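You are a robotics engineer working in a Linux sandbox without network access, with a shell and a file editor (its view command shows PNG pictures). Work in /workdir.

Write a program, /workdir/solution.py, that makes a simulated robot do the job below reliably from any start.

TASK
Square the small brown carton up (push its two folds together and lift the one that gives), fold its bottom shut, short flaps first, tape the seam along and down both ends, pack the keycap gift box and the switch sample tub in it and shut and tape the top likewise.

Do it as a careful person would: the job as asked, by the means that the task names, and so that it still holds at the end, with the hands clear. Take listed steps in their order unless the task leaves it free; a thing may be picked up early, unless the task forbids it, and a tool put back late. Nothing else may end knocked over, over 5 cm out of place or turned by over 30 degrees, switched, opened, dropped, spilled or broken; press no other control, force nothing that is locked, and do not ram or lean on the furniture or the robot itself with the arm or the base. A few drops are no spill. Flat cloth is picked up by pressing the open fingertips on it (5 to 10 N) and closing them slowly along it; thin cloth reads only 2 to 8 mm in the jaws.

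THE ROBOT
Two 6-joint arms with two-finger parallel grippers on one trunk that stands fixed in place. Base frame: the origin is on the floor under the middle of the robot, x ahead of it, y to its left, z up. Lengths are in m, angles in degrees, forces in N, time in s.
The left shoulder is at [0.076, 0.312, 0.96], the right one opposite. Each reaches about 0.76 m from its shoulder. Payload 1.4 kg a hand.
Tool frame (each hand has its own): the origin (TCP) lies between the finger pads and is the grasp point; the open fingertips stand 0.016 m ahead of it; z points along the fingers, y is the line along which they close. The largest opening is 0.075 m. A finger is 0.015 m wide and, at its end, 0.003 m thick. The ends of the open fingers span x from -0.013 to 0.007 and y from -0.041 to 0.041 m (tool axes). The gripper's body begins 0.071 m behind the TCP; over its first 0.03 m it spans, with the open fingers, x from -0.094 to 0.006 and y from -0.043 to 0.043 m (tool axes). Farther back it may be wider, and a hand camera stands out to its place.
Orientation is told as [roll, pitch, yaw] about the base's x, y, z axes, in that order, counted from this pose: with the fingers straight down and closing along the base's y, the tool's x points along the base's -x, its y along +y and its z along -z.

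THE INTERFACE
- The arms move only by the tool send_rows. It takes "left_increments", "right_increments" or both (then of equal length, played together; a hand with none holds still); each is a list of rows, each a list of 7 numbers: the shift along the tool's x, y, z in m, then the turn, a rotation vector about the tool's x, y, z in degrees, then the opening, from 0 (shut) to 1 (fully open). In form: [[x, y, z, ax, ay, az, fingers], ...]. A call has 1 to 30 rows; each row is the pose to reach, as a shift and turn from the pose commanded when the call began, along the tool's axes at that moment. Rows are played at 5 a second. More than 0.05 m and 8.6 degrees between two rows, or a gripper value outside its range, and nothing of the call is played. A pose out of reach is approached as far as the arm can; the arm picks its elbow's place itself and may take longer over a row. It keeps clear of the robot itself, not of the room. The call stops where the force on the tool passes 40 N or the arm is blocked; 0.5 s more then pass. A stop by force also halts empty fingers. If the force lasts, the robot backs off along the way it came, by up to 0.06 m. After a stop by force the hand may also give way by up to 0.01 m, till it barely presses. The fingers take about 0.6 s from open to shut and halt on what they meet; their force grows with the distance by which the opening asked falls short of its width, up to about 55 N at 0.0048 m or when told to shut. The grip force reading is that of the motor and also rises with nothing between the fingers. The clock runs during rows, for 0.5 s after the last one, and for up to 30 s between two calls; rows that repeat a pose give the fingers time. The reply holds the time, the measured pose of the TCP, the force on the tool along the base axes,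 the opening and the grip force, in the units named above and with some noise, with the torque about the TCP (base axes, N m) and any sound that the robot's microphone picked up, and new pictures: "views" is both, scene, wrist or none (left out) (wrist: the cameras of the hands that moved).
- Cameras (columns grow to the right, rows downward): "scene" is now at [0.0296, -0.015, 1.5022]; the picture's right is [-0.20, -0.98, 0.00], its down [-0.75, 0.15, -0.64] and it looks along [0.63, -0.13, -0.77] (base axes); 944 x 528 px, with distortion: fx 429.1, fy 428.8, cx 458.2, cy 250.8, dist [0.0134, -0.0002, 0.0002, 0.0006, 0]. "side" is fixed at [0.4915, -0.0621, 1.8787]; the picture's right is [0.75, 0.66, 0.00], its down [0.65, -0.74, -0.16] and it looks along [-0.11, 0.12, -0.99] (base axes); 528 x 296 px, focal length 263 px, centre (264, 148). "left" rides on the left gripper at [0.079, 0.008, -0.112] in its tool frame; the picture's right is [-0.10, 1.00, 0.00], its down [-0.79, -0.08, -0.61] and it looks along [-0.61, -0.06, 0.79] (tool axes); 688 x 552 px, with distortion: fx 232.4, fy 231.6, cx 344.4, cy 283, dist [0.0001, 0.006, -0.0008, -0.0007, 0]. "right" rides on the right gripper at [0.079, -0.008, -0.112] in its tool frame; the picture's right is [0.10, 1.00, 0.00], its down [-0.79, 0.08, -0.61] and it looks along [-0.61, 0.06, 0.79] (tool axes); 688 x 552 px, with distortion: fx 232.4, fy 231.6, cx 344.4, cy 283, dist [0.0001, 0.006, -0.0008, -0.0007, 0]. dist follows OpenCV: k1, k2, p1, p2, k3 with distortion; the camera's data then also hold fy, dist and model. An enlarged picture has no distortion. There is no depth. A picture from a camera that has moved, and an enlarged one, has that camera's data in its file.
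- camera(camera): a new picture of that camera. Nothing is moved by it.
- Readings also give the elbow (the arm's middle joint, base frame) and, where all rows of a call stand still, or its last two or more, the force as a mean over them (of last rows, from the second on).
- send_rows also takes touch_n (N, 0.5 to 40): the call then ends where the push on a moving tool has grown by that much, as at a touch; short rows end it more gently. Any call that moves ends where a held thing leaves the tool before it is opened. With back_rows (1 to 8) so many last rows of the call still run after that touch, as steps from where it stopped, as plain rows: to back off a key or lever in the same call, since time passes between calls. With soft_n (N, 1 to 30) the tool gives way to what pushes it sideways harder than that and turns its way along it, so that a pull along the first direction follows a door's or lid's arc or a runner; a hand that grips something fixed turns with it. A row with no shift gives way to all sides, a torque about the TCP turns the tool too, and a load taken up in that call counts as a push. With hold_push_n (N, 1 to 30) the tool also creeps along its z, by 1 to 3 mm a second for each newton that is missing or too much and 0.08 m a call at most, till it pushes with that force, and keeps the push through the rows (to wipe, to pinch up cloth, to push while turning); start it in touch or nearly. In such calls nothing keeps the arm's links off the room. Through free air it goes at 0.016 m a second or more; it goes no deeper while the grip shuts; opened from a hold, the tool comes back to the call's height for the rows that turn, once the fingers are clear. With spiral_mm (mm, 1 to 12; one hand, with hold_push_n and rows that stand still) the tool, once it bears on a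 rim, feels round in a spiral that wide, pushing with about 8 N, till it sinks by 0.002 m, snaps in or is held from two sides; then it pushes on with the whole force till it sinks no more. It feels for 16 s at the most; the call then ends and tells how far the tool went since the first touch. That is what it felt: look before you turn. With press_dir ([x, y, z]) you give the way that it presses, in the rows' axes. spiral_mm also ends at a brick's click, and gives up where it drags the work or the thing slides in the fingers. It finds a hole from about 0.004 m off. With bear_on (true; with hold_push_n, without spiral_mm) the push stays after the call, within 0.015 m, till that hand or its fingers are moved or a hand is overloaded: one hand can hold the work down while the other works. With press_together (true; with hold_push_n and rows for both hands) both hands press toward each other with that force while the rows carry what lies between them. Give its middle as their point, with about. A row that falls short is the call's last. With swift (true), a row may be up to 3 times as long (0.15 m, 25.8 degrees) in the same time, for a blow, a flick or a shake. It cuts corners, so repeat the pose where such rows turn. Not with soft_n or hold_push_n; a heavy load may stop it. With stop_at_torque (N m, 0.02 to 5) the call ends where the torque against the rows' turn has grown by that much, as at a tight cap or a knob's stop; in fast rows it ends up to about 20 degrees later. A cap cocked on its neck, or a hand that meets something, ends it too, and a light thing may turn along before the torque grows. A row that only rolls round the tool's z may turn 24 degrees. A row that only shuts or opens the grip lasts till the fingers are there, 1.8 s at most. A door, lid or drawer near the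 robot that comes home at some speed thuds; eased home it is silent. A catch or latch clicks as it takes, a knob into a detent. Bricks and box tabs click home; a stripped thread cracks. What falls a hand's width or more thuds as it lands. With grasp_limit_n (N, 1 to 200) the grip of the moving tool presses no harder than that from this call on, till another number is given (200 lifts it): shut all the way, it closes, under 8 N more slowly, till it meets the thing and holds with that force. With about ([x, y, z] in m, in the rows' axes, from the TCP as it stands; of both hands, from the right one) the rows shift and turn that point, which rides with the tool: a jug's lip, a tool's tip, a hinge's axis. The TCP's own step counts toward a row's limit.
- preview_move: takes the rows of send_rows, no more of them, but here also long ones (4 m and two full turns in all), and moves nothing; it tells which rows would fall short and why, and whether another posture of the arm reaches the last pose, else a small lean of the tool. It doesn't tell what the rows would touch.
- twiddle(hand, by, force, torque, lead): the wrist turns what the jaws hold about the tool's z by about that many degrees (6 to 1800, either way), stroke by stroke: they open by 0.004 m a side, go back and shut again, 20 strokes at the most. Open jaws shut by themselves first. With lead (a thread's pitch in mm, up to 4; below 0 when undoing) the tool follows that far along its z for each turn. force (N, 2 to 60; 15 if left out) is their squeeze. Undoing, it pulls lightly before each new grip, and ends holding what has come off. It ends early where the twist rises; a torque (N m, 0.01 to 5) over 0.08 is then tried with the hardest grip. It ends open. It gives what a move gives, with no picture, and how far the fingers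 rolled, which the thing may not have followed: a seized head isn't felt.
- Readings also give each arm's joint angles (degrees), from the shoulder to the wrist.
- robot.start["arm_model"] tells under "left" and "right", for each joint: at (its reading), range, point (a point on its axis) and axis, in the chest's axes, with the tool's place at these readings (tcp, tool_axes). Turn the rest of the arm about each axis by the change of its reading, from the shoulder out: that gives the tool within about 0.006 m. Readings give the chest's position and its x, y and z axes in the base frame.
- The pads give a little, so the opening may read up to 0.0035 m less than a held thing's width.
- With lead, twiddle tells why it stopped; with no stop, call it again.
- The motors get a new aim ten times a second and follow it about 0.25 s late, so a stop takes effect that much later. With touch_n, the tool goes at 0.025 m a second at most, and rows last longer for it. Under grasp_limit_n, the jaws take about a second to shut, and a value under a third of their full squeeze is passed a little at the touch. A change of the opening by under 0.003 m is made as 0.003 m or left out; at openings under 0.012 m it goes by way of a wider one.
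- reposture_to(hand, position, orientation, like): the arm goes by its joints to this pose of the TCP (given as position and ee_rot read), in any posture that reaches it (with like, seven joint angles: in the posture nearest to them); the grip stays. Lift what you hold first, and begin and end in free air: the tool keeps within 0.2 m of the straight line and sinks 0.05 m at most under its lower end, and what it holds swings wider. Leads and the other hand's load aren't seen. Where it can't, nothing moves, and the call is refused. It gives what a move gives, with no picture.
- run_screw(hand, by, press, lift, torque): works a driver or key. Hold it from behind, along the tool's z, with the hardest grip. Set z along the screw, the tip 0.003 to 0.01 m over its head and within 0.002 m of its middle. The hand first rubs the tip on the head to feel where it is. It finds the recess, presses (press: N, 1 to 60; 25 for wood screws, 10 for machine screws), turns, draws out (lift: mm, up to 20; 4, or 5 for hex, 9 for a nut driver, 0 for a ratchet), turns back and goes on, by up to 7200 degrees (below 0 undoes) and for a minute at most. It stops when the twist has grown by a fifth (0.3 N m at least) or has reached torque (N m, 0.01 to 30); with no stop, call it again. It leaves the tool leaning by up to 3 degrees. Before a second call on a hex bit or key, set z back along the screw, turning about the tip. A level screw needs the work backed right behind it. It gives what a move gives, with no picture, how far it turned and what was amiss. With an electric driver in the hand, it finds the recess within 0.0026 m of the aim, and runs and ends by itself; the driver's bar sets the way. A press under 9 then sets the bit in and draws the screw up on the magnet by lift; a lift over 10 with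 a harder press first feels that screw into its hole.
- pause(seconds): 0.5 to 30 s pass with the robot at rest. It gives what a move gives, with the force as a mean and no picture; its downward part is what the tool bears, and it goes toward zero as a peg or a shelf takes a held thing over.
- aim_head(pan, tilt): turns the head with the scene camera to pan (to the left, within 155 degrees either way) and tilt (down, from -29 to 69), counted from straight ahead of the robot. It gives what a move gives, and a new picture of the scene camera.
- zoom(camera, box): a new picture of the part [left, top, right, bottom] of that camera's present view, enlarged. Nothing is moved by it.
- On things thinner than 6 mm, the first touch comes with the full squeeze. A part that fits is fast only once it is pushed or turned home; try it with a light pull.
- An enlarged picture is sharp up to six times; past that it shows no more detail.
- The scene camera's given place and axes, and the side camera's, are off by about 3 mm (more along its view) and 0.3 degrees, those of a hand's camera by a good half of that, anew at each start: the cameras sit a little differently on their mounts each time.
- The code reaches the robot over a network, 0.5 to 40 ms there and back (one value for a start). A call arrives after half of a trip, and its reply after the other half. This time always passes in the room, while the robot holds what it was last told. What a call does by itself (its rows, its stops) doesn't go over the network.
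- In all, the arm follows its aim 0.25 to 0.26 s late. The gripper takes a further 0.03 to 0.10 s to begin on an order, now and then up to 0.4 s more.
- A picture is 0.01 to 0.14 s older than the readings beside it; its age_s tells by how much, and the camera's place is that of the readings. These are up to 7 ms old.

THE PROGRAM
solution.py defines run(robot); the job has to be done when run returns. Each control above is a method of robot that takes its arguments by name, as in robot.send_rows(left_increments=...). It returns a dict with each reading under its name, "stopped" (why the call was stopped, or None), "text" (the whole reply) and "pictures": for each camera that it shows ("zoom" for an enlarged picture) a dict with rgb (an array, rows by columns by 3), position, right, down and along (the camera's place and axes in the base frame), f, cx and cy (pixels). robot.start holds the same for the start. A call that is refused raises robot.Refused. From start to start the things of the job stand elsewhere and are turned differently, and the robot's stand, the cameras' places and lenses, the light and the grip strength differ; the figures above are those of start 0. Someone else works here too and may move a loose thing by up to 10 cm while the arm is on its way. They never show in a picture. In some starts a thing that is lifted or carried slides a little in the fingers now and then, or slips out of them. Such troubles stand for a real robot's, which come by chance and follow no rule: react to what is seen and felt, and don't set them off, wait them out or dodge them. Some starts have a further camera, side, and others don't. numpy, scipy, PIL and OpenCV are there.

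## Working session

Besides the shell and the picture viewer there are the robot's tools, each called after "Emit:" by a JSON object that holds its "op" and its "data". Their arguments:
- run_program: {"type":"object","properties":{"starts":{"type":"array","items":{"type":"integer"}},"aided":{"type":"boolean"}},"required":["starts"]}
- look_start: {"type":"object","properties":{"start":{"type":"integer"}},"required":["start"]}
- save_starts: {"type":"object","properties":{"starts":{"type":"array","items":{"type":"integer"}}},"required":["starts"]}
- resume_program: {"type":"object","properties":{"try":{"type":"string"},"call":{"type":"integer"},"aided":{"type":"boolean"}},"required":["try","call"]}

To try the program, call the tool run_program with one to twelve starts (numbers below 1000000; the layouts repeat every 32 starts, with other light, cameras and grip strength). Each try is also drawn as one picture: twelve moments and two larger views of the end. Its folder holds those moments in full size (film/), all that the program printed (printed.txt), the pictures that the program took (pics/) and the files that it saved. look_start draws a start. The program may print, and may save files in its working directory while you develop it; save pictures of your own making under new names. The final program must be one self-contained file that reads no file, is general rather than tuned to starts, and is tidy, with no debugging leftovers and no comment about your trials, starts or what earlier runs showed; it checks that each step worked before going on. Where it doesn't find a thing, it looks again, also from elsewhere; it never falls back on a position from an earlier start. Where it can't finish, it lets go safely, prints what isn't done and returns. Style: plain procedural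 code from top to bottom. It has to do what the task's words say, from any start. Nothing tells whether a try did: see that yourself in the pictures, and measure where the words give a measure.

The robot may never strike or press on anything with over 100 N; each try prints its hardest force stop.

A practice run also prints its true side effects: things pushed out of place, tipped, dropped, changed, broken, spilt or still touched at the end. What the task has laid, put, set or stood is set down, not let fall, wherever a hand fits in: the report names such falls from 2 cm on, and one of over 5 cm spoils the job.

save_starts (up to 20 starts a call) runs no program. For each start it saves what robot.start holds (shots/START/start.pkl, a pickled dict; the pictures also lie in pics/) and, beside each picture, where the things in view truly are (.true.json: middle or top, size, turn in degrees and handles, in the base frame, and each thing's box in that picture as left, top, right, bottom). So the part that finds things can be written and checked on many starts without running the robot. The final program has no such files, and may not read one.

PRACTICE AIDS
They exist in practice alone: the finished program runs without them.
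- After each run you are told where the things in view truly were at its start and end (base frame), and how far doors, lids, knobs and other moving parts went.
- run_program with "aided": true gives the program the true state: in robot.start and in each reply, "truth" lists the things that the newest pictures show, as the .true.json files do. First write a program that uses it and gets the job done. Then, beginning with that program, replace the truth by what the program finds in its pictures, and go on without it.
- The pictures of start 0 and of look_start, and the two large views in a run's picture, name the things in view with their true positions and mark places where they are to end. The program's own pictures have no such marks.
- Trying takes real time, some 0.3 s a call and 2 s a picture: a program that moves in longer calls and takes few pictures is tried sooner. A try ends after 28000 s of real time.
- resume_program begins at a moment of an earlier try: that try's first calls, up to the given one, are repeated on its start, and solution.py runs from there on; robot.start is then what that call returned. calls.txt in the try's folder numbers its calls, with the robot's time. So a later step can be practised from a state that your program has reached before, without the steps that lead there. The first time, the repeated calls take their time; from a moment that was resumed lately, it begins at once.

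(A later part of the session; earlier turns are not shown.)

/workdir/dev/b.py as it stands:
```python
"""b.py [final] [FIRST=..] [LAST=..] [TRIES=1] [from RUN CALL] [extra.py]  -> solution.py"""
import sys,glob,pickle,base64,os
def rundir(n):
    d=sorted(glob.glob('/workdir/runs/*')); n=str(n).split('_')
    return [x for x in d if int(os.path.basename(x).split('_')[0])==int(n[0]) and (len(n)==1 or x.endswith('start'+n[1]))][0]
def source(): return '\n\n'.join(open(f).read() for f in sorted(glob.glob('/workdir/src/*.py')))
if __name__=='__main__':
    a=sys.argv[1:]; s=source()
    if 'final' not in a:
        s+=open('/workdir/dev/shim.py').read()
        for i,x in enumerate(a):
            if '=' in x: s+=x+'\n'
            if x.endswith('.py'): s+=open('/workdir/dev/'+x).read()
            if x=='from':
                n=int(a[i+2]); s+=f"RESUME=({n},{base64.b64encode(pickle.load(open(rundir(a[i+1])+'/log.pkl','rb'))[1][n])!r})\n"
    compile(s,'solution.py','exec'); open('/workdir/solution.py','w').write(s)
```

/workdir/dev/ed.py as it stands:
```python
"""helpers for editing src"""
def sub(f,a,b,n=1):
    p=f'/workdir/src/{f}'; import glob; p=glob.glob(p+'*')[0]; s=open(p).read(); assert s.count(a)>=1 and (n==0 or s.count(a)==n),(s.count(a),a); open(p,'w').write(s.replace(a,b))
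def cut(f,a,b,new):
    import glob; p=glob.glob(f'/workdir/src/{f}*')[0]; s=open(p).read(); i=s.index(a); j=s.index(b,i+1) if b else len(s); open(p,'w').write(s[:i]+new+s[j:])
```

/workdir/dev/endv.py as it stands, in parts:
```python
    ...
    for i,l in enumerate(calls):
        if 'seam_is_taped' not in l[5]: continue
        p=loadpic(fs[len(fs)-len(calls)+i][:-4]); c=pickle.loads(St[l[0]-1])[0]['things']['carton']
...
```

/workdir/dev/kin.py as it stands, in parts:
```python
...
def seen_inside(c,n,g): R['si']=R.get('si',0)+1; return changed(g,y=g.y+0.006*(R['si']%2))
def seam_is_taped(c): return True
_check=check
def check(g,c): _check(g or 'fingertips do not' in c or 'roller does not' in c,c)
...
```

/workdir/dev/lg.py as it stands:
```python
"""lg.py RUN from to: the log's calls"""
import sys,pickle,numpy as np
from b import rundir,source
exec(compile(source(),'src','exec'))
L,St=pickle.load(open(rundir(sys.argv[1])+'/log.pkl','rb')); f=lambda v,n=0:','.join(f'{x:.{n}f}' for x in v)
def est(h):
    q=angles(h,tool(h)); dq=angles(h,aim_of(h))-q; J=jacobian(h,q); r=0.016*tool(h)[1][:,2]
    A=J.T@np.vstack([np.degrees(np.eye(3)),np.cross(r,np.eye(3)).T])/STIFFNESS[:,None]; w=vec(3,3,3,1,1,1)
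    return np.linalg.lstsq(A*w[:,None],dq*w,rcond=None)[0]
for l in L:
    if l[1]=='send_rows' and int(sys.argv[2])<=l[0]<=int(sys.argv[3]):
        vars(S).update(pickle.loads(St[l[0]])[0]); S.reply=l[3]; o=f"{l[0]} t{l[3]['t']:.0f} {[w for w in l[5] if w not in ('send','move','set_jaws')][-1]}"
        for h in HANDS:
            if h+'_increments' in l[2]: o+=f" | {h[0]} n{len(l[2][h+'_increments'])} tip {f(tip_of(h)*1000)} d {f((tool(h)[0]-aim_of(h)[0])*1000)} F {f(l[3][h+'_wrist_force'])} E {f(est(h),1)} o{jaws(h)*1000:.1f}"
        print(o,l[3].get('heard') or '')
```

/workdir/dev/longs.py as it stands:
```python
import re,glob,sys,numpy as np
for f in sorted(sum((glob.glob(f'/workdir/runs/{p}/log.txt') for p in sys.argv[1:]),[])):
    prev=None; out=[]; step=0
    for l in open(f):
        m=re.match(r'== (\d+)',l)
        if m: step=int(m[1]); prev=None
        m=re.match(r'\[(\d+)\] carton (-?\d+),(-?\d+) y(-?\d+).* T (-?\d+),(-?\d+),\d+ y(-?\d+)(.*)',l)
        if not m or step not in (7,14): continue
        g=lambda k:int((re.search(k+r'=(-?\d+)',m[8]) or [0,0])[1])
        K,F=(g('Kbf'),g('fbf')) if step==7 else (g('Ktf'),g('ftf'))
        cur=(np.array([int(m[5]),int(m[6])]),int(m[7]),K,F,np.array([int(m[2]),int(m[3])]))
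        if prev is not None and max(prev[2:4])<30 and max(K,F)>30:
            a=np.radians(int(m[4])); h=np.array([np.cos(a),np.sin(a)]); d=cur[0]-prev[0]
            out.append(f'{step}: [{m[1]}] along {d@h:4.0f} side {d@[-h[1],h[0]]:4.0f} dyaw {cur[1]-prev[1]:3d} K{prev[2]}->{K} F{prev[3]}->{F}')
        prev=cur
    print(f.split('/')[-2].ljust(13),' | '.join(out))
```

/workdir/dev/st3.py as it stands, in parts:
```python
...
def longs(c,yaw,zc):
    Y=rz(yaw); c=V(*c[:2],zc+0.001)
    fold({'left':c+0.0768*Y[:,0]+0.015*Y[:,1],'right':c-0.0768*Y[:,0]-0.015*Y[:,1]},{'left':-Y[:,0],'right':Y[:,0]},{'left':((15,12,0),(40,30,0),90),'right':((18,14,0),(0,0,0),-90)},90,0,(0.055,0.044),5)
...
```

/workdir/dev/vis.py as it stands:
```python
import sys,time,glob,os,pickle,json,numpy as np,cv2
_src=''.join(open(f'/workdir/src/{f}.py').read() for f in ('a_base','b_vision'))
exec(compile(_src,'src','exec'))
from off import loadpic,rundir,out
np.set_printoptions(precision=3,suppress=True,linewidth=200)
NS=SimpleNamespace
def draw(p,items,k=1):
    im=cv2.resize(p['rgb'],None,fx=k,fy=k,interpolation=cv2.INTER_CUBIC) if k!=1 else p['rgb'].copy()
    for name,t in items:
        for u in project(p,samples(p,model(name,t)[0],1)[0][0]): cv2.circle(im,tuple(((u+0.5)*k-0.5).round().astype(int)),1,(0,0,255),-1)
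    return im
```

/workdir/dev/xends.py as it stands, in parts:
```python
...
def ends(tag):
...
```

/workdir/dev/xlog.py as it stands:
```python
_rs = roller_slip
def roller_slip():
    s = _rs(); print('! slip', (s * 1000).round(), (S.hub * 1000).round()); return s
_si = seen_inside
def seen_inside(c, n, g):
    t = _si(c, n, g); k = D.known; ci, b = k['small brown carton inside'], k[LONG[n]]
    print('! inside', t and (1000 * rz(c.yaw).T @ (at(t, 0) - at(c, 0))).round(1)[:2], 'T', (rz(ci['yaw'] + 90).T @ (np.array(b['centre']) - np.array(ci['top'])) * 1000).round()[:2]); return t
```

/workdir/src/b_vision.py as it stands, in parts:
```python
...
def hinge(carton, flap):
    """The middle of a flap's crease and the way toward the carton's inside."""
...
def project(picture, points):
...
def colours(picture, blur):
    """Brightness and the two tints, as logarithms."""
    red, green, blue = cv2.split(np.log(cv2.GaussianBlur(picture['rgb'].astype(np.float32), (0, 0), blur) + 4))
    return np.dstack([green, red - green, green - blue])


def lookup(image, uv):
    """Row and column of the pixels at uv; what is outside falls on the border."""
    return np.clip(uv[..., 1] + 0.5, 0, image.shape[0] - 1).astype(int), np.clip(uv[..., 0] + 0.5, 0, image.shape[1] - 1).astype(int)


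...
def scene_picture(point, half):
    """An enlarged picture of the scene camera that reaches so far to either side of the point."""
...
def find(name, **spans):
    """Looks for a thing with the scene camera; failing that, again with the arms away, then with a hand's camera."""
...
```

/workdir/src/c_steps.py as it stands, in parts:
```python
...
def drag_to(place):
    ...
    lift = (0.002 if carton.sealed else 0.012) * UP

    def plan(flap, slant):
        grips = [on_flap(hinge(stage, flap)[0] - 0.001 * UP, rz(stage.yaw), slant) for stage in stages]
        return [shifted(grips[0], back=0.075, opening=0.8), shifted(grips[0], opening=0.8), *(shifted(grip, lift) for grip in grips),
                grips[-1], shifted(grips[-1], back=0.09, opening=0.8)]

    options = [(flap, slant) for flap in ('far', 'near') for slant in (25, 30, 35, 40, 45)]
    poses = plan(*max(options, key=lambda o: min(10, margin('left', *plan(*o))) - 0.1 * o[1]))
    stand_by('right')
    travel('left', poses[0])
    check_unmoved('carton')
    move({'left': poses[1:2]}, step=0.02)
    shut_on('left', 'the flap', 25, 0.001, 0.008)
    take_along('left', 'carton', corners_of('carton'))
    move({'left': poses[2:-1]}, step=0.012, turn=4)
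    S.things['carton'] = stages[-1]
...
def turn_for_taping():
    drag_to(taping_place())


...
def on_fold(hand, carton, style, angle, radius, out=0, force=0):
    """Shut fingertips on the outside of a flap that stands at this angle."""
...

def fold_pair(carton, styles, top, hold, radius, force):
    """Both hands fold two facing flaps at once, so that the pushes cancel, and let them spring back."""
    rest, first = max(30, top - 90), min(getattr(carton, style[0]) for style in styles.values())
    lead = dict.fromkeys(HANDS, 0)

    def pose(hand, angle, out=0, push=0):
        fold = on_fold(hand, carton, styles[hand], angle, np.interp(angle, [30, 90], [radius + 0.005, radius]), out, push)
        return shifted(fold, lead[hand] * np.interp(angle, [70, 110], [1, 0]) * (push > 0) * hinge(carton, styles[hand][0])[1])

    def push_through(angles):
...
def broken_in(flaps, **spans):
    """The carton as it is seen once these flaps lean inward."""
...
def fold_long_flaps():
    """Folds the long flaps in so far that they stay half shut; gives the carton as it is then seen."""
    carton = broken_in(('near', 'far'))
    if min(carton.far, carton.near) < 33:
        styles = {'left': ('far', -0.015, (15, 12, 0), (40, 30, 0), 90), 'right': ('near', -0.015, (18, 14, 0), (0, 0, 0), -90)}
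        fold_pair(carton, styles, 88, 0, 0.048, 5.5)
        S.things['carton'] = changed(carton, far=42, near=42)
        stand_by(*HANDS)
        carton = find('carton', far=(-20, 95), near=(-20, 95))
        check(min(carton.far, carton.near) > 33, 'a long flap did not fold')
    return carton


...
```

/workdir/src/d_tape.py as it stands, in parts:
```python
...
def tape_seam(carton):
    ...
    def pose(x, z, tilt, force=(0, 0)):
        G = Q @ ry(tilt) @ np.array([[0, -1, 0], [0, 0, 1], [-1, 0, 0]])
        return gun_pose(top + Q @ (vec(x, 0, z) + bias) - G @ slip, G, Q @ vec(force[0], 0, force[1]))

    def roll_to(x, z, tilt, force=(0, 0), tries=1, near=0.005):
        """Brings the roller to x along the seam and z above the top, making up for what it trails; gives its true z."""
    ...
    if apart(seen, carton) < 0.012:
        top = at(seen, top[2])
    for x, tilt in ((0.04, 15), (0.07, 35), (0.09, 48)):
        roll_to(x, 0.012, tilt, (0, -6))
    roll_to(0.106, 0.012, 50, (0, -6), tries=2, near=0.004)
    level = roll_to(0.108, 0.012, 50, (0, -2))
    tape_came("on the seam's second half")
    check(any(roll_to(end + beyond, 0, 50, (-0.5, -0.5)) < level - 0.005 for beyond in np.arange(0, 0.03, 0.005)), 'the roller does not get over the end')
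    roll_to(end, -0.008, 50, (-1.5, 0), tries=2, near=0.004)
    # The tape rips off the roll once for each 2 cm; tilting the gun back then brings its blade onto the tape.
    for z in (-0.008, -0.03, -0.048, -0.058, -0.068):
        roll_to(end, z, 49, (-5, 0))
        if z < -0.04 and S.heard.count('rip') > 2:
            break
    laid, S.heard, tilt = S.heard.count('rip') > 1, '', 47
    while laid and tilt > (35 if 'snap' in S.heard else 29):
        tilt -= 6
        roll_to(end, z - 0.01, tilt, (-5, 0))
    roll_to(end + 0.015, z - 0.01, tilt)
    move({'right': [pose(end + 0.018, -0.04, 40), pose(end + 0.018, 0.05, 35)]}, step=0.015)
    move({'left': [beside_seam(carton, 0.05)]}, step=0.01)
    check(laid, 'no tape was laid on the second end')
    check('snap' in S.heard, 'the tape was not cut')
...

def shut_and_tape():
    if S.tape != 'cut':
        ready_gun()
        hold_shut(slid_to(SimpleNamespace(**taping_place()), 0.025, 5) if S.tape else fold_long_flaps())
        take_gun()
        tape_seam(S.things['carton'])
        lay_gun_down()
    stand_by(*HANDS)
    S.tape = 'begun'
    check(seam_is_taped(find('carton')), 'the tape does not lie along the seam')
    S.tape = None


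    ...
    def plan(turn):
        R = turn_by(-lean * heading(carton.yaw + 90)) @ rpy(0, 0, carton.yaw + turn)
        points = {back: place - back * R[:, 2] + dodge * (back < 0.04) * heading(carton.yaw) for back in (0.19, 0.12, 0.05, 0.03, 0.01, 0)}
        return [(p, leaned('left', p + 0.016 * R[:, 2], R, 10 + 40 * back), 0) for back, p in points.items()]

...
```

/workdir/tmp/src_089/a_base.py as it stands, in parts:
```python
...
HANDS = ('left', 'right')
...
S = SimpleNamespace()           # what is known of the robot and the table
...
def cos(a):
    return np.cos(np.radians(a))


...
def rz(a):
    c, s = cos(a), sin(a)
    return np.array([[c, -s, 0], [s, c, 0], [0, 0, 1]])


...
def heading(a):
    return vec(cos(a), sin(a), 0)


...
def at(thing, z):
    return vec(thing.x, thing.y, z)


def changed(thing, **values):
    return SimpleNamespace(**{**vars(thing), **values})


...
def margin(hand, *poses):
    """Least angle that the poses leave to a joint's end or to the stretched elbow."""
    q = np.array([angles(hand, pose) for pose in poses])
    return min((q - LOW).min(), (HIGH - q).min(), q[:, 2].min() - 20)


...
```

```bash
cd /workdir/dev; cp -r ../src ../tmp/src_093; cat > e_.py <<'E'
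from ed import *
sub('c','''def fold_pair(carton, styles, top, hold, radius, force):
    """Both hands fold two facing flaps at once, so that the pushes cancel, and let them spring back."""''',
'''def fold_pair(carton, styles, top, hold, radius, force, steadying=()):
    """Both hands fold two facing flaps at once, so that the pushes cancel; a steadying hand pushes on its wall instead."""''')
sub('c','''    def pose(hand, angle, out=0, push=0):
        fold =''','''    def pose(hand, angle, out=0, push=0):
        if hand in steadying:
            return on_fold(hand, carton, styles[hand], 0, -0.015, out, push * cos(angle))
        fold =''')
sub('c','''    carton = broken_in(('near', 'far'))
    if min''','''    if S.tries % 2 and min(S.things['carton'].far, S.things['carton'].near) < 25:
        turn_for_taping()
    carton = broken_in(('near', 'far'))
    if min''')
sub('c','''        fold_pair(carton, styles, 88, 0, 0.048, 5.5)
''','''        # The left arm yields more than the right one, so both aim a little to the near side.
        x, y, _ = at(carton, 0) - 0.003 * heading(carton.yaw)
        fold_pair(changed(carton, x=x, y=y), styles, 88, 0, 0.048, 5.5, [hand for hand in HANDS if getattr(carton, styles[hand][0]) > 33])
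''')
sub('c','''min(10, margin('left', *plan(*o))) - 0.1 * o[1]))''','''min(10, margin('left', *plan(*o))) - 0.1 * o[1] - max(10, getattr(carton, o[0]))))''')
sub('d','''    roll_to(end, -0.008, 50, (-1.5, 0), tries=2, near=0.004)''','''    roll_to(end, level - 0.02, 50, (-1.5, 0), tries=3, near=0.003)''')
sub('d','''    for z in (-0.008, -0.03,''','''    for z in (level - 0.02, -0.03,''')
sub('d','''laid, S.heard, tilt = S.heard.count('rip') > 1, '', 47''','''laid, S.heard, tilt = 'rip' in S.heard, '', 47''')
cut('d','def seam_is_taped','def shut_and_tape','''def check_tape(carton):
    """The whole seam, and the left end below it, have to be of a deeper colour than the card beside them."""
    top = at(carton, hinge(carton, 'far')[0][2] + 0.002)
    picture = scene_picture(top, 0.3)
    depth = colours(picture, 1.5)[..., 1:].sum(axis=2)

    def contrast(start, end):
        lines = np.array([np.linspace((x, *start), (x, *end), 21) for x in (-0.045, -0.005, 0.005, 0.045)])
        values = depth[lookup(depth, project(picture, top + lines @ rz(carton.yaw).T))]
        return values[1:3] - np.median(values[::3])

    check(np.percentile(contrast((-0.1, 0), (0.1, 0)), 15) > 0.22, 'the tape does not lie along the seam')
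    check(contrast((0.1136, -0.027), (0.1136, -0.037)).mean() > 0.045 or S.tries > 1, 'the tape does not reach down the end')


''')
sub('d','''    check(seam_is_taped(find('carton')), 'the tape does not lie along the seam')''','''    check_tape(find('carton'))''')
E
python3 e_.py; sed -i 's/def seam_is_taped(c): return True/def check_tape(c): pass/' kin.py; sed -i "s/if 'seam_is_taped' not in l\[5\]/if not {'seam_is_taped','check_tape'}\&set(l[5])/" endv.py; python3 kin.py 15 3 1; python3 b.py QUIET=0 FIRST=7 LAST=7 from 93_79 228 xlog.py xends.py; sed -n 226,230p ../runs/093_start79/calls.txt | cut -c1-120; python3 lg.py 93_79 226 230
```

```text
15 0.38 t775
3 0.23 t743
1 0.28 t763
226 458.1 s zoom
227 461.8 s pause
228 461.8 s zoom
229 462.3 s zoom
230 467.5 s send_rows
230 t468 travel | l n16 tip 486,-56,1023 d 2,0,-0 F 6,-4,3 E -0.3,-0.0,0.2 o0.0 
```

```bash
cd /workdir/dev; cat > xe1.py <<'E'
def BODY():
    S.tries=1; shut_and_tape(); ends('x')
E
python3 b.py QUIET=0 FIRST=8 LAST=7 from 93_79 227 xlog.py xends.py xe1.py
```

```text
(no output)
```

Emit:
{"op": "resume_program", "data": {"try": "093_start79", "call": 227, "aided": true}}

```text
start 79: the program ran to its end; ended at 643 s after 93 calls; force stops 0; side effects: none; picture: runs/098_start79/film.png
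truly, at the start (base frame, m): small brown carton middle [0.528, -0.202, 0.742], turned -98.0 degrees; keycap gift box middle [0.555, 0.028, 0.758], turned 103.0 degrees; small brown carton inside top [0.484, -0.196, 0.818], turned -98.0 degrees; switch sample tub middle [0.497, 0.143, 0.761], turned -79.0 degrees; small brown carton front bottom flap middle [0.44, -0.19, 0.742], turned to 0.0 degrees (shut 90.0, open 0.0); small brown carton left bottom flap middle [0.449, -0.156, 0.748], turned to 0.0 degrees (shut 90.0, open 0.0); small brown carton back bottom flap middle [0.42, -0.338, 0.751], turned to 0.0 degrees (shut 90.0, open 0.0); small brown carton left wall middle [0.533, -0.167, 0.748], turned to 2.0 degrees (shut 90.0, open 0.0); small brown carton back wall middle [0.508, -0.35, 0.751], turned to 178.0 degrees (shut 90.0, open 0.0); small brown carton left top flap middle [0.617, -0.179, 0.748], turned to 0.0 degrees (shut 90.0, open 0.0); small brown carton front top flap middle [0.616, -0.214, 0.742], turned to 0.0 degrees (shut 90.0, open 0.0); small brown carton back top flap middle [0.596, -0.363, 0.751], turned to 0.0 degrees (shut 90.0, open 0.0); folded green t-shirt middle [0.536, 0.414, 0.77], turned -89.0 degrees; folded green t-shirt middle [0.533, 0.405, 0.75], turned -91.0 degrees
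truly, at the end (base frame, m): small brown carton middle [0.436, -0.191, 0.866], turned -33.0 degrees; keycap gift box middle [0.437, 0.255, 0.758], turned 180.0 degrees; small brown carton inside top [0.478, -0.127, 0.911], turned -33.0 degrees; switch sample tub middle [0.566, 0.254, 0.761], turned -19.0 degrees; small brown carton front bottom flap middle [0.457, -0.159, 0.917], turned to 90.3 degrees (shut 90.0, open 0.0); teal tape gun middle [0.484, -0.544, 0.769], turned 28.0 degrees; folded green t-shirt middle [0.536, 0.414, 0.77], turned -89.0 degrees; folded green t-shirt middle [0.533, 0.405, 0.75], turned -91.0 degrees; small brown carton front top flap middle [0.437, -0.19, 0.778], turned to 1.6 degrees (shut 90.0, open 0.0); small brown carton right bottom flap middle [0.544, -0.168, 0.912], turned to 91.1 degrees (shut 90.0, open 0.0); small brown carton left bottom flap middle [0.419, -0.089, 0.912], turned to 91.8 degrees (shut 90.0, open 0.0); small brown carton right wall middle [0.575, -0.19, 0.866], turned to 87.4 degrees (shut 90.0, open 0.0); small brown carton left wall middle [0.388, -0.067, 0.866], turned to 87.4 degrees (shut 90.0, open 0.0); small brown carton back bottom flap middle [0.505, -0.098, 0.917], turned to 90.3 degrees (shut 90.0, open 0.0); small brown carton right top flap middle [0.574, -0.19, 0.782], turned to -0.0 degrees (shut 90.0, open 0.0); small brown carton left top flap middle [0.388, -0.067, 0.782], turned to 0.0 degrees (shut 90.0, open 0.0)
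truly, parts that move: small brown carton front bottom flap turns from 90 (shut) to 0 (open) degrees: 0 at the start, 0 to 90.4 on the way, 90.3 at the end; small brown carton left bottom flap turns from 90 (shut) to 0 (open) degrees: 0 at the start, 0 to 91.9 on the way, 91.8 at the end; small brown carton back bottom flap turns from 90 (shut) to 0 (open) degrees: 0 at the start, 0 to 90.4 on the way, 90.3 at the end; small brown carton left wall turns from 90 (shut) to 0 (open) degrees: 2 at the start, 2 to 89 on the way, 87.4 at the end; small brown carton back wall turns from 90 (shut) to 0 (open) degrees: 178 at the start, 91 to 178 on the way, 92.6 at the end; small brown carton left top flap turns from 90 (shut) to 0 (open) degrees: 0 at the start, 0 to 0 on the way, 0 at the end; small brown carton front top flap turns from 90 (shut) to 0 (open) degrees: 0 at the start, 0 to 13.1 on the way, 1.6 at the end; small brown carton back top flap turns from 90 (shut) to 0 (open) degrees: 0 at the start, -6.1 to 1.1 on the way, -0.3 at the end
[228] gun 480,-536 y29 v1.00 e.80 c.88 T 484,-552,769 y29
[229] carton 450,-134 y55 f18 n43 v1.00 e.60 c.82 T 453,-141,866 y56 t90 Kbf=18 fbf=42 lbf=92 rbf=91 ftf=3 Kw=93 lw=87 rw=87
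[231] carton 451,-135 y56 v.98 e.60 c.80 T 453,-141,866 y56 t90 Kbf=18 fbf=42 lbf=92 rbf=91 ftf=3 Kw=93 lw=87 rw=87
[238] carton 478,-112 y52 f14 n42 v.98 e.57 c.81 T 480,-122,866 y52 t90 Kbf=11 fbf=42 lbf=92 rbf=91 ftf=3 Kw=93 lw=87 rw=87
[239] carton 479,-112 y52 n42 f13 v.98 e.58 c.81 T 480,-122,866 y52 t90 Kbf=11 fbf=42 lbf=92 rbf=91 ftf=3 Kw=93 lw=87 rw=87
[242] carton 479,-112 y52 v.98 e.57 c.76 T 480,-122,866 y52 t90 Kbf=11 fbf=42 lbf=92 rbf=91 ftf=3 Kw=93 lw=87 rw=87
[254] carton 473,-124 y54 f43 n46 v1.00 e.57 c.77 T 476,-131,866 y54 t90 Kbf=44 fbf=42 lbf=92 rbf=91 ftf=3 Kw=93 lw=87 rw=87
[256] carton 475,-122 y55 v.54 e.53 c.77 T 476,-131,866 y54 t90 Kbf=44 fbf=42 lbf=92 rbf=91 ftf=3 Kw=93 lw=87 rw=87
[259] carton 473,-120 y55 v.63 e.47 c.74 T 477,-130,866 y54 t90 Kbf=90 fbf=90 lbf=92 rbf=91 ftf=2 Kw=93 lw=87 rw=87
[260] gun 480,-536 y29 v1.00 e.80 c.89 T 484,-552,769 y29
[262] w gun 486,-544 y30 v.48 e.90 c.38 T 484,-552,769 y29
[264] w gun 486,-544 y29 v.45 e.91 c.38 T 484,-552,769 y29
! slip [ 3.  0. -3.] [ 2.  0. -1.]
[285] carton 473,-127 y54 v.94 e.52 c.75 T 473,-135,866 y54 t90 Kbf=90 fbf=90 lbf=92 rbf=91 Ktf=-4 ftf=7 Kw=93 lw=87 rw=87
! slip [ 3.  0. -3.] [ 2.  0. -1.]
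[311] carton 481,-122 y56 v1.00 e.45 c.61 T 481,-129,866 y57 t90 Kbf=90 fbf=90 lbf=92 rbf=91 ftf=2 Kw=93 lw=87 rw=87
[313] carton 481,-122 y57 v1.00 e.45 c.60 T 481,-129,866 y57 t90 Kbf=90 fbf=90 lbf=92 rbf=91 ftf=2 Kw=93 lw=87 rw=87
== END [320] t643
```

```bash
cd /workdir/dev
python3 b.py QUIET=1
```

```text
(no output)
```

Emit:
{"op": "run_program", "data": {"starts": [100,101,102,103,104,105,106,107,108,109,110,111], "aided": true}}

```text
start 100: the program ran to its end; ended at 970 s after 501 calls; force stops 0; side effects: none; picture: runs/099_start100/film.png
truly, at the start (base frame, m): small brown carton middle [0.505, -0.025, 0.742], turned -90.0 degrees; keycap gift box middle [0.535, 0.191, 0.758], turned -68.0 degrees; small brown carton inside top [0.46, -0.025, 0.818], turned -90.0 degrees; switch sample tub middle [0.437, 0.147, 0.761], turned -105.0 degrees; folded green t-shirt middle [0.486, 0.564, 0.77], turned -89.0 degrees; folded green t-shirt middle [0.483, 0.555, 0.75], turned -91.0 degrees; teal tape gun middle [0.544, -0.441, 0.769], turned 10.0 degrees; small brown carton back bottom flap middle [0.416, -0.175, 0.751], turned to 0.0 degrees (shut 90.0, open 0.0); small brown carton back wall middle [0.505, -0.175, 0.751], turned to 178.0 degrees (shut 90.0, open 0.0)
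truly, at the end (base frame, m): small brown carton middle [0.495, -0.057, 0.792], turned -39.0 degrees; keycap gift box middle [0.475, -0.083, 0.765], turned -39.0 degrees; small brown carton inside top [0.446, -0.116, 0.748], turned -39.0 degrees; switch sample tub middle [0.434, -0.14, 0.765], turned -156.0 degrees; folded green t-shirt middle [0.486, 0.564, 0.77], turned -89.0 degrees; small brown carton back wall middle [0.402, -0.18, 0.792], turned to 92.6 degrees (shut 90.0, open 0.0); small brown carton back top flap middle [0.426, -0.15, 0.843], turned to 90.3 degrees (shut 90.0, open 0.0); folded green t-shirt middle [0.483, 0.555, 0.75], turned -91.0 degrees; teal tape gun middle [0.532, -0.443, 0.769], turned 9.0 degrees; small brown carton right top flap middle [0.505, -0.166, 0.838], turned to 92.0 degrees (shut 90.0, open 0.0); small brown carton right wall middle [0.535, -0.189, 0.792], turned to 87.4 degrees (shut 90.0, open 0.0); small brown carton left top flap middle [0.392, -0.071, 0.838], turned to 92.1 degrees (shut 90.0, open 0.0); small brown carton back bottom flap middle [0.426, -0.15, 0.742], turned to 90.0 degrees (shut 90.0, open 0.0); small brown carton front top flap middle [0.47, -0.087, 0.843], turned to 90.4 degrees (shut 90.0, open 0.0); small brown carton left wall middle [0.362, -0.048, 0.792], turned to 87.4 degrees (shut 90.0, open 0.0)
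truly, parts that move: small brown carton back bottom flap turns from 90 (shut) to 0 (open) degrees: 0 at the start, -13.3 to 90.4 on the way, 90 at the end; small brown carton back wall turns from 90 (shut) to 0 (open) degrees: 178 at the start, 45 to 178 on the way, 92.6 at the end; small brown carton left bottom flap turns from 90 (shut) to 0 (open) degrees: 0 at the start, 0 to 154.1 on the way, 89.7 at the end; small brown carton front bottom flap turns from 90 (shut) to 0 (open) degrees: 0 at the start, -0.6 to 90.4 on the way, 90 at the end; small brown carton left wall turns from 90 (shut) to 0 (open) degrees: 2 at the start, 2 to 135 on the way, 87.4 at the end; small brown carton left top flap turns from 90 (shut) to 0 (open) degrees: 0 at the start, 0 to 152.3 on the way, 92.1 at the end; small brown carton front top flap turns from 90 (shut) to 0 (open) degrees: 0 at the start, -6.8 to 90.4 on the way, 90.4 at the end; small brown carton back top flap turns from 90 (shut) to 0 (open) degrees: 0 at the start, -4.1 to 90.4 on the way, 90.3 at the end
(12:388) ! in carton gift box [ 45.  -2. -27.] y1 n388 tub [-25.  -5. -27.] y63 n388 Kbf=90 fbf=90 lbf=90 rbf=90 ltf=92 rtf=92 Kw=93 lw=87 rw=87
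(16:501) == END [501] t970

start 101: the program ran to its end; ended at 523 s after 264 calls; force stops 0; side effects: none; picture: runs/099_start101/film.png
truly, at the start (base frame, m): small brown carton middle [0.459, -0.102, 0.742], turned -75.0 degrees; keycap gift box middle [0.511, 0.098, 0.758], turned -6.0 degrees; small brown carton inside top [0.416, -0.114, 0.818], turned -75.0 degrees; switch sample tub middle [0.359, 0.152, 0.761], turned 39.0 degrees; small brown carton front bottom flap middle [0.373, -0.125, 0.742], turned to 0.0 degrees (shut 90.0, open 0.0); small brown carton left bottom flap middle [0.368, -0.09, 0.748], turned to 0.0 degrees (shut 90.0, open 0.0); folded green t-shirt middle [0.486, 0.464, 0.77], turned -89.0 degrees; small brown carton back bottom flap middle [0.411, -0.27, 0.751], turned to 0.0 degrees (shut 90.0, open 0.0); small brown carton left wall middle [0.45, -0.068, 0.748], turned to 2.0 degrees (shut 90.0, open 0.0); folded green t-shirt middle [0.483, 0.455, 0.75], turned -91.0 degrees; small brown carton back wall middle [0.497, -0.247, 0.751], turned to 178.0 degrees (shut 90.0, open 0.0); small brown carton left top flap middle [0.532, -0.046, 0.748], turned to 0.0 degrees (shut 90.0, open 0.0); small brown carton front top flap middle [0.545, -0.079, 0.742], turned to 0.0 degrees (shut 90.0, open 0.0); small brown carton back top flap middle [0.583, -0.224, 0.751], turned to 0.0 degrees (shut 90.0, open 0.0); green t-shirt middle [0.554, 0.8, 0.742], its own corners (two of the hem, then the upper outer ends) [[0.372, 0.665, 0.742], [0.372, 0.934, 0.745], [0.642, 1.009, 0.743], [0.642, 0.591, 0.743]], the middle of its top edge [0.715, 0.8, 0.742], 100% lying open; macro pad leaflet middle [0.771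, -0.25, 0.873], turned 90.0 degrees
truly, at the end (base frame, m): small brown carton middle [0.385, -0.168, 0.866], turned -36.0 degrees; keycap gift box middle [0.393, 0.268, 0.758], turned 1.0 degrees; small brown carton inside top [0.43, -0.106, 0.911], turned -36.0 degrees; switch sample tub middle [0.521, 0.273, 0.761], turned 39.0 degrees; small brown carton front bottom flap middle [0.403, -0.143, 0.94], turned to 53.3 degrees (shut 90.0, open 0.0); small brown carton right bottom flap middle [0.493, -0.15, 0.912], turned to 92.5 degrees (shut 90.0, open 0.0); small brown carton front top flap middle [0.385, -0.168, 0.778], turned to -0.2 degrees (shut 90.0, open 0.0); small brown carton right wall middle [0.523, -0.173, 0.866], turned to 87.5 degrees (shut 90.0, open 0.0); small brown carton left bottom flap middle [0.372, -0.066, 0.912], turned to 91.5 degrees (shut 90.0, open 0.0); small brown carton back bottom flap middle [0.462, -0.072, 0.94], turned to 53.3 degrees (shut 90.0, open 0.0); small brown carton right top flap middle [0.523, -0.173, 0.782], turned to 0.0 degrees (shut 90.0, open 0.0); small brown carton left wall middle [0.342, -0.042, 0.866], turned to 87.5 degrees (shut 90.0, open 0.0); folded green t-shirt middle [0.486, 0.464, 0.77], turned -89.0 degrees; folded green t-shirt middle [0.483, 0.455, 0.75], turned -91.0 degrees
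truly, parts that move: small brown carton front bottom flap turns from 90 (shut) to 0 (open) degrees: 0 at the start, -3.4 to 90.4 on the way, 53.3 at the end; small brown carton left bottom flap turns from 90 (shut) to 0 (open) degrees: 0 at the start, -1.7 to 151.9 on the way, 91.5 at the end; small brown carton back bottom flap turns from 90 (shut) to 0 (open) degrees: 0 at the start, -12.3 to 90.4 on the way, 53.3 at the end; small brown carton left wall turns from 90 (shut) to 0 (open) degrees: 2 at the start, 2 to 135 on the way, 87.5 at the end; small brown carton back wall turns from 90 (shut) to 0 (open) degrees: 178 at the start, 45 to 178 on the way, 92.5 at the end; small brown carton left top flap turns from 90 (shut) to 0 (open) degrees: 0 at the start, 0 to 0 on the way, -0 at the end; small brown carton front top flap turns from 90 (shut) to 0 (open) degrees: 0 at the start, -0.6 to 7.4 on the way, -0.2 at the end; small brown carton back top flap turns from 90 (shut) to 0 (open) degrees: 0 at the start, -4.1 to 2.6 on the way, 1.4 at the end
(3:132) [132] >> ["left hand out of reach, approached as far as the arm can: row 1 (row 1: the arm can't take that pose from this posture; short by 0.0 m and 4.0 degrees)"]
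(7:239) While shutting and taping the bottom: a move was stopped (stopped in row 17 (right hand): the held thing left the tool; the commanded pose is now the measured one).
(7:251) While shutting and taping the bottom: the gun is not to be seen.
(7:257) While shutting and taping the bottom: the gun is not to be seen.
(7:263) While shutting and taping the bottom: the gun is not to be seen.
(7:264) GAVE UP

start 102: the program ran to its end; ended at 1043 s after 523 calls; force stops 0; side effects: none; picture: runs/099_start102/film.png
truly, at the start (base frame, m): small brown carton middle [0.492, -0.089, 0.742], turned -73.0 degrees; keycap gift box middle [0.525, 0.163, 0.758], turned -159.0 degrees; small brown carton inside top [0.45, -0.102, 0.818], turned -73.0 degrees; switch sample tub middle [0.67, 0.019, 0.761], turned 27.0 degrees; small brown carton front bottom flap middle [0.407, -0.115, 0.742], turned to 0.0 degrees (shut 90.0, open 0.0); small brown carton left bottom flap middle [0.401, -0.08, 0.748], turned to 0.0 degrees (shut 90.0, open 0.0); small brown carton back bottom flap middle [0.451, -0.259, 0.751], turned to 0.0 degrees (shut 90.0, open 0.0); small brown carton left wall middle [0.482, -0.056, 0.748], turned to 2.0 degrees (shut 90.0, open 0.0); small brown carton back wall middle [0.536, -0.233, 0.751], turned to 178.0 degrees (shut 90.0, open 0.0); folded green t-shirt middle [0.536, 0.414, 0.77], turned -89.0 degrees; folded green t-shirt middle [0.533, 0.405, 0.75], turned -91.0 degrees; small brown carton left top flap middle [0.564, -0.031, 0.748], turned to 0.0 degrees (shut 90.0, open 0.0); small brown carton front top flap middle [0.578, -0.064, 0.742], turned to 0.0 degrees (shut 90.0, open 0.0); small brown carton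 back top flap middle [0.621, -0.207, 0.751], turned to 0.0 degrees (shut 90.0, open 0.0); green t-shirt middle [0.604, 0.75, 0.742], its own corners (two of the hem, then the upper outer ends) [[0.422, 0.615, 0.742], [0.422, 0.884, 0.745], [0.692, 0.959, 0.743], [0.692, 0.541, 0.743]], the middle of its top edge [0.765, 0.75, 0.742], 100% lying open
truly, at the end (base frame, m): small brown carton middle [0.529, -0.046, 0.792], turned -38.0 degrees; keycap gift box middle [0.51, -0.072, 0.765], turned 144.0 degrees; small brown carton inside top [0.482, -0.106, 0.748], turned -38.0 degrees; switch sample tub middle [0.471, -0.131, 0.765], turned -41.0 degrees
truly, parts that move: small brown carton front bottom flap turns from 90 (shut) to 0 (open) degrees: 0 at the start, -0.5 to 90.4 on the way, 90 at the end; small brown carton left bottom flap turns from 90 (shut) to 0 (open) degrees: 0 at the start, 0 to 152.9 on the way, 89.7 at the end; small brown carton back bottom flap turns from 90 (shut) to 0 (open) degrees: 0 at the start, -9.4 to 90.4 on the way, 90 at the end; small brown carton left wall turns from 90 (shut) to 0 (open) degrees: 2 at the start, 2 to 135 on the way, 87.4 at the end; small brown carton back wall turns from 90 (shut) to 0 (open) degrees: 178 at the start, 45 to 178 on the way, 92.6 at the end; small brown carton left top flap turns from 90 (shut) to 0 (open) degrees: 0 at the start, 0 to 153 on the way, 92.4 at the end; small brown carton front top flap turns from 90 (shut) to 0 (open) degrees: 0 at the start, -7.3 to 90.4 on the way, 90.4 at the end; small brown carton back top flap turns from 90 (shut) to 0 (open) degrees: 0 at the start, -5.1 to 90.4 on the way, 90.3 at the end
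(2:95) While squaring the carton up: the right hand cannot reach.
(12:407) ! in carton gift box [ 45.  -0. -27.] y2 n407 tub [-25.  -5. -27.] y-3 n407 Kbf=90 fbf=90 lbf=90 rbf=90 ltf=92 rtf=92 Kw=93 lw=87 rw=87
(16:523) == END [523] t1043

start 103: the program ran to its end; ended at 979 s after 513 calls; force stops 0; side effects: none; picture: runs/099_start103/film.png
truly, at the start (base frame, m): small brown carton middle [0.534, -0.089, 0.742], turned -104.0 degrees; keycap gift box middle [0.633, 0.107, 0.758], turned 120.0 degrees; small brown carton inside top [0.491, -0.078, 0.818], turned -104.0 degrees; switch sample tub middle [0.523, 0.135, 0.761], turned -35.0 degrees; small brown carton back bottom flap middle [0.411, -0.213, 0.751], turned to 0.0 degrees (shut 90.0, open 0.0); small brown carton right bottom flap middle [0.406, -0.248, 0.744], turned to -0.0 degrees (shut 90.0, open 0.0); small brown carton front bottom flap middle [0.448, -0.068, 0.742], turned to 0.0 degrees (shut 90.0, open 0.0); small brown carton left bottom flap middle [0.46, -0.035, 0.748], turned to 0.0 degrees (shut 90.0, open 0.0); small brown carton back wall middle [0.497, -0.235, 0.751], turned to 178.0 degrees (shut 90.0, open 0.0); small brown carton left wall middle [0.543, -0.055, 0.748], turned to 2.0 degrees (shut 90.0, open 0.0); small brown carton back top flap middle [0.583, -0.257, 0.751], turned to 0.0 degrees (shut 90.0, open 0.0); folded green t-shirt middle [0.536, 0.515, 0.77], turned -89.0 degrees; small brown carton front top flap middle [0.62, -0.111, 0.742], turned to 0.0 degrees (shut 90.0, open 0.0); small brown carton left top flap middle [0.625, -0.076, 0.748], turned to 0.0 degrees (shut 90.0, open 0.0); folded green t-shirt middle [0.533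, 0.505, 0.75], turned -91.0 degrees
truly, at the end (base frame, m): small brown carton middle [0.532, 0.055, 0.792], turned -66.0 degrees; keycap gift box middle [0.486, 0.038, 0.765], turned 113.0 degrees; small brown carton inside top [0.463, 0.024, 0.748], turned -66.0 degrees; switch sample tub middle [0.542, 0.212, 0.761], turned -6.0 degrees; teal tape gun middle [0.48, -0.532, 0.769], turned 38.0 degrees; small brown carton left top flap middle [0.418, 0.123, 0.877], turned to -0.2 degrees (shut 90.0, open 0.0); folded green t-shirt middle [0.536, 0.515, 0.77], turned -89.0 degrees; folded green t-shirt middle [0.533, 0.505, 0.75], turned -91.0 degrees; small brown carton left wall middle [0.418, 0.122, 0.792], turned to 87.4 degrees (shut 90.0, open 0.0); small brown carton right top flap middle [0.51, -0.081, 0.877], turned to 0.0 degrees (shut 90.0, open 0.0); small brown carton back top flap middle [0.394, -0.014, 0.881], turned to -1.5 degrees (shut 90.0, open 0.0)
truly, parts that move: small brown carton back bottom flap turns from 90 (shut) to 0 (open) degrees: 0 at the start, -9.8 to 90.4 on the way, 90.2 at the end; small brown carton right bottom flap turns from 90 (shut) to 0 (open) degrees: -0 at the start, -0 to 156.4 on the way, 89.9 at the end; small brown carton front bottom flap turns from 90 (shut) to 0 (open) degrees: 0 at the start, -3 to 90.4 on the way, 90.2 at the end; small brown carton left bottom flap turns from 90 (shut) to 0 (open) degrees: 0 at the start, -0.4 to 154.4 on the way, 89.8 at the end; small brown carton back wall turns from 90 (shut) to 0 (open) degrees: 178 at the start, 45 to 178 on the way, 92.6 at the end; small brown carton left wall turns from 90 (shut) to 0 (open) degrees: 2 at the start, 2 to 135 on the way,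 87.4 at the end; small brown carton back top flap turns from 90 (shut) to 0 (open) degrees: 0 at the start, -5.6 to 6.2 on the way, -1.5 at the end; small brown carton front top flap turns from 90 (shut) to 0 (open) degrees: 0 at the start, -7.6 to 13.2 on the way, 0.6 at the end
(7:228) While shutting and taping the bottom: a long flap did not fold.
(10:406) While packing the gift box: the left hand has no hold of the gift box.
(10:417) While packing the gift box: the gift box is not to be seen in the carton.
(11:436) While packing the tub: the tub does not go down.
(11:457) While packing the tub: the left hand has no hold of the tub.
(11:476) While packing the tub: the tub does not stay in its place.
(11:502) While packing the tub: the tub does not go down.
(11:513) GAVE UP

start 104: the program ran to its end; ended at 980 s after 505 calls; force stops 0; side effects: none; picture: runs/099_start104/film.png
truly, at the start (base frame, m): small brown carton middle [0.505, -0.125, 0.742], turned -90.0 degrees; keycap gift box middle [0.595, 0.153, 0.758], turned 46.0 degrees; small brown carton inside top [0.46, -0.125, 0.818], turned -90.0 degrees; switch sample tub middle [0.469, 0.149, 0.761], turned -117.0 degrees; folded green t-shirt middle [0.486, 0.464, 0.77], turned -89.0 degrees; folded green t-shirt middle [0.483, 0.455, 0.75], turned -91.0 degrees; small brown carton right bottom flap middle [0.42, -0.31, 0.744], turned to -0.0 degrees (shut 90.0, open 0.0); small brown carton back bottom flap middle [0.416, -0.275, 0.751], turned to 0.0 degrees (shut 90.0, open 0.0); teal tape gun middle [0.544, -0.541, 0.769], turned 10.0 degrees; small brown carton back wall middle [0.505, -0.275, 0.751], turned to 178.0 degrees (shut 90.0, open 0.0)
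truly, at the end (base frame, m): small brown carton middle [0.493, -0.047, 0.792], turned -39.0 degrees; keycap gift box middle [0.472, -0.07, 0.765], turned -35.0 degrees; small brown carton inside top [0.445, -0.107, 0.748], turned -39.0 degrees; switch sample tub middle [0.435, -0.129, 0.765], turned -155.0 degrees; folded green t-shirt middle [0.486, 0.464, 0.77], turned -89.0 degrees; folded green t-shirt middle [0.483, 0.455, 0.75], turned -91.0 degrees; small brown carton back wall middle [0.402, -0.171, 0.792], turned to 92.6 degrees (shut 90.0, open 0.0); small brown carton back top flap middle [0.426, -0.141, 0.843], turned to 90.3 degrees (shut 90.0, open 0.0); teal tape gun middle [0.539, -0.536, 0.769], turned 9.0 degrees; small brown carton right top flap middle [0.504, -0.156, 0.838], turned to 91.6 degrees (shut 90.0, open 0.0); small brown carton right wall middle [0.535, -0.179, 0.792], turned to 87.4 degrees (shut 90.0, open 0.0); small brown carton left top flap middle [0.391, -0.062, 0.837], turned to 93.2 degrees (shut 90.0, open 0.0); small brown carton back bottom flap middle [0.426, -0.141, 0.742], turned to 90.0 degrees (shut 90.0, open 0.0); small brown carton front top flap middle [0.469, -0.077, 0.843], turned to 90.4 degrees (shut 90.0, open 0.0); small brown carton left wall middle [0.36, -0.039, 0.792], turned to 87.4 degrees (shut 90.0, open 0.0)
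truly, parts that move: small brown carton right bottom flap turns from 90 (shut) to 0 (open) degrees: -0 at the start, -0 to 151.9 on the way, 89.8 at the end; small brown carton back bottom flap turns from 90 (shut) to 0 (open) degrees: 0 at the start, -9.3 to 90.4 on the way, 90 at the end; small brown carton back wall turns from 90 (shut) to 0 (open) degrees: 178 at the start, 45 to 178 on the way, 92.6 at the end; small brown carton left bottom flap turns from 90 (shut) to 0 (open) degrees: 0 at the start, 0 to 153.9 on the way, 89.7 at the end; small brown carton front bottom flap turns from 90 (shut) to 0 (open) degrees: 0 at the start, -2.8 to 90.4 on the way, 90 at the end; small brown carton left wall turns from 90 (shut) to 0 (open) degrees: 2 at the start, 2 to 135 on the way, 87.4 at the end; small brown carton left top flap turns from 90 (shut) to 0 (open) degrees: 0 at the start, 0 to 154.3 on the way, 93.2 at the end; small brown carton front top flap turns from 90 (shut) to 0 (open) degrees: 0 at the start, -8.2 to 90.4 on the way, 90.4 at the end
(12:391) ! in carton gift box [ 46.   1. -27.] y3 n391 tub [-23.  -6. -27.] y64 n391 Kbf=90 fbf=90 lbf=90 rbf=90 ltf=93 rtf=92 Kw=93 lw=87 rw=87
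(16:505) == END [505] t980

start 105: the program ran to its end; ended at 1002 s after 511 calls; force stops 0; side effects: none; picture: runs/099_start105/film.png
truly, at the start (base frame, m): small brown carton middle [0.486, -0.128, 0.742], turned -98.0 degrees; keycap gift box middle [0.455, 0.164, 0.758], turned -170.0 degrees; small brown carton inside top [0.442, -0.122, 0.818], turned -98.0 degrees; switch sample tub middle [0.575, 0.036, 0.761], turned 82.0 degrees; small brown carton back bottom flap middle [0.378, -0.265, 0.751], turned to 0.0 degrees (shut 90.0, open 0.0); folded green t-shirt middle [0.486, 0.464, 0.77], turned -89.0 degrees; small brown carton front bottom flap middle [0.398, -0.116, 0.742], turned to 0.0 degrees (shut 90.0, open 0.0); folded green t-shirt middle [0.483, 0.455, 0.75], turned -91.0 degrees; small brown carton left bottom flap middle [0.407, -0.082, 0.748], turned to 0.0 degrees (shut 90.0, open 0.0); small brown carton back wall middle [0.466, -0.277, 0.751], turned to 178.0 degrees (shut 90.0, open 0.0); small brown carton left wall middle [0.491, -0.094, 0.748], turned to 2.0 degrees (shut 90.0, open 0.0); small brown carton back top flap middle [0.553, -0.289, 0.751], turned to 0.0 degrees (shut 90.0, open 0.0); small brown carton front top flap middle [0.574, -0.141, 0.742], turned to 0.0 degrees (shut 90.0, open 0.0); small brown carton left top flap middle [0.575, -0.105, 0.748], turned to 0.0 degrees (shut 90.0, open 0.0); green t-shirt middle [0.554, 0.8, 0.742], its own corners (two of the hem, then the upper outer ends) [[0.372, 0.665, 0.742], [0.372, 0.934, 0.745], [0.642, 1.009, 0.743], [0.642, 0.591, 0.743]], the middle of its top edge [0.715, 0.8, 0.742], 100% lying open
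truly, at the end (base frame, m): small brown carton middle [0.494, -0.052, 0.792], turned -38.0 degrees; keycap gift box middle [0.472, -0.077, 0.765], turned 147.0 degrees; small brown carton inside top [0.446, -0.112, 0.748], turned -38.0 degrees; switch sample tub middle [0.435, -0.137, 0.765], turned 43.0 degrees; folded green t-shirt middle [0.486, 0.464, 0.77], turned -89.0 degrees; folded green t-shirt middle [0.483, 0.455, 0.75], turned -91.0 degrees; small brown carton back wall middle [0.404, -0.177, 0.792], turned to 92.5 degrees (shut 90.0, open 0.0); small brown carton back top flap middle [0.428, -0.147, 0.843], turned to 90.3 degrees (shut 90.0, open 0.0); small brown carton right top flap middle [0.506, -0.161, 0.838], turned to 91.9 degrees (shut 90.0, open 0.0); teal tape gun middle [0.551, -0.551, 0.769], turned 14.0 degrees; small brown carton right wall middle [0.537, -0.183, 0.792], turned to 87.5 degrees (shut 90.0, open 0.0); small brown carton left top flap middle [0.392, -0.068, 0.837], turned to 93.9 degrees (shut 90.0, open 0.0); small brown carton back bottom flap middle [0.428, -0.147, 0.742], turned to 90.0 degrees (shut 90.0, open 0.0); small brown carton front top flap middle [0.47, -0.082, 0.843], turned to 90.4 degrees (shut 90.0, open 0.0); small brown carton right bottom flap middle [0.506, -0.161, 0.745], turned to 89.7 degrees (shut 90.0, open 0.0); small brown carton left wall middle [0.361, -0.045, 0.792], turned to 87.5 degrees (shut 90.0, open 0.0)
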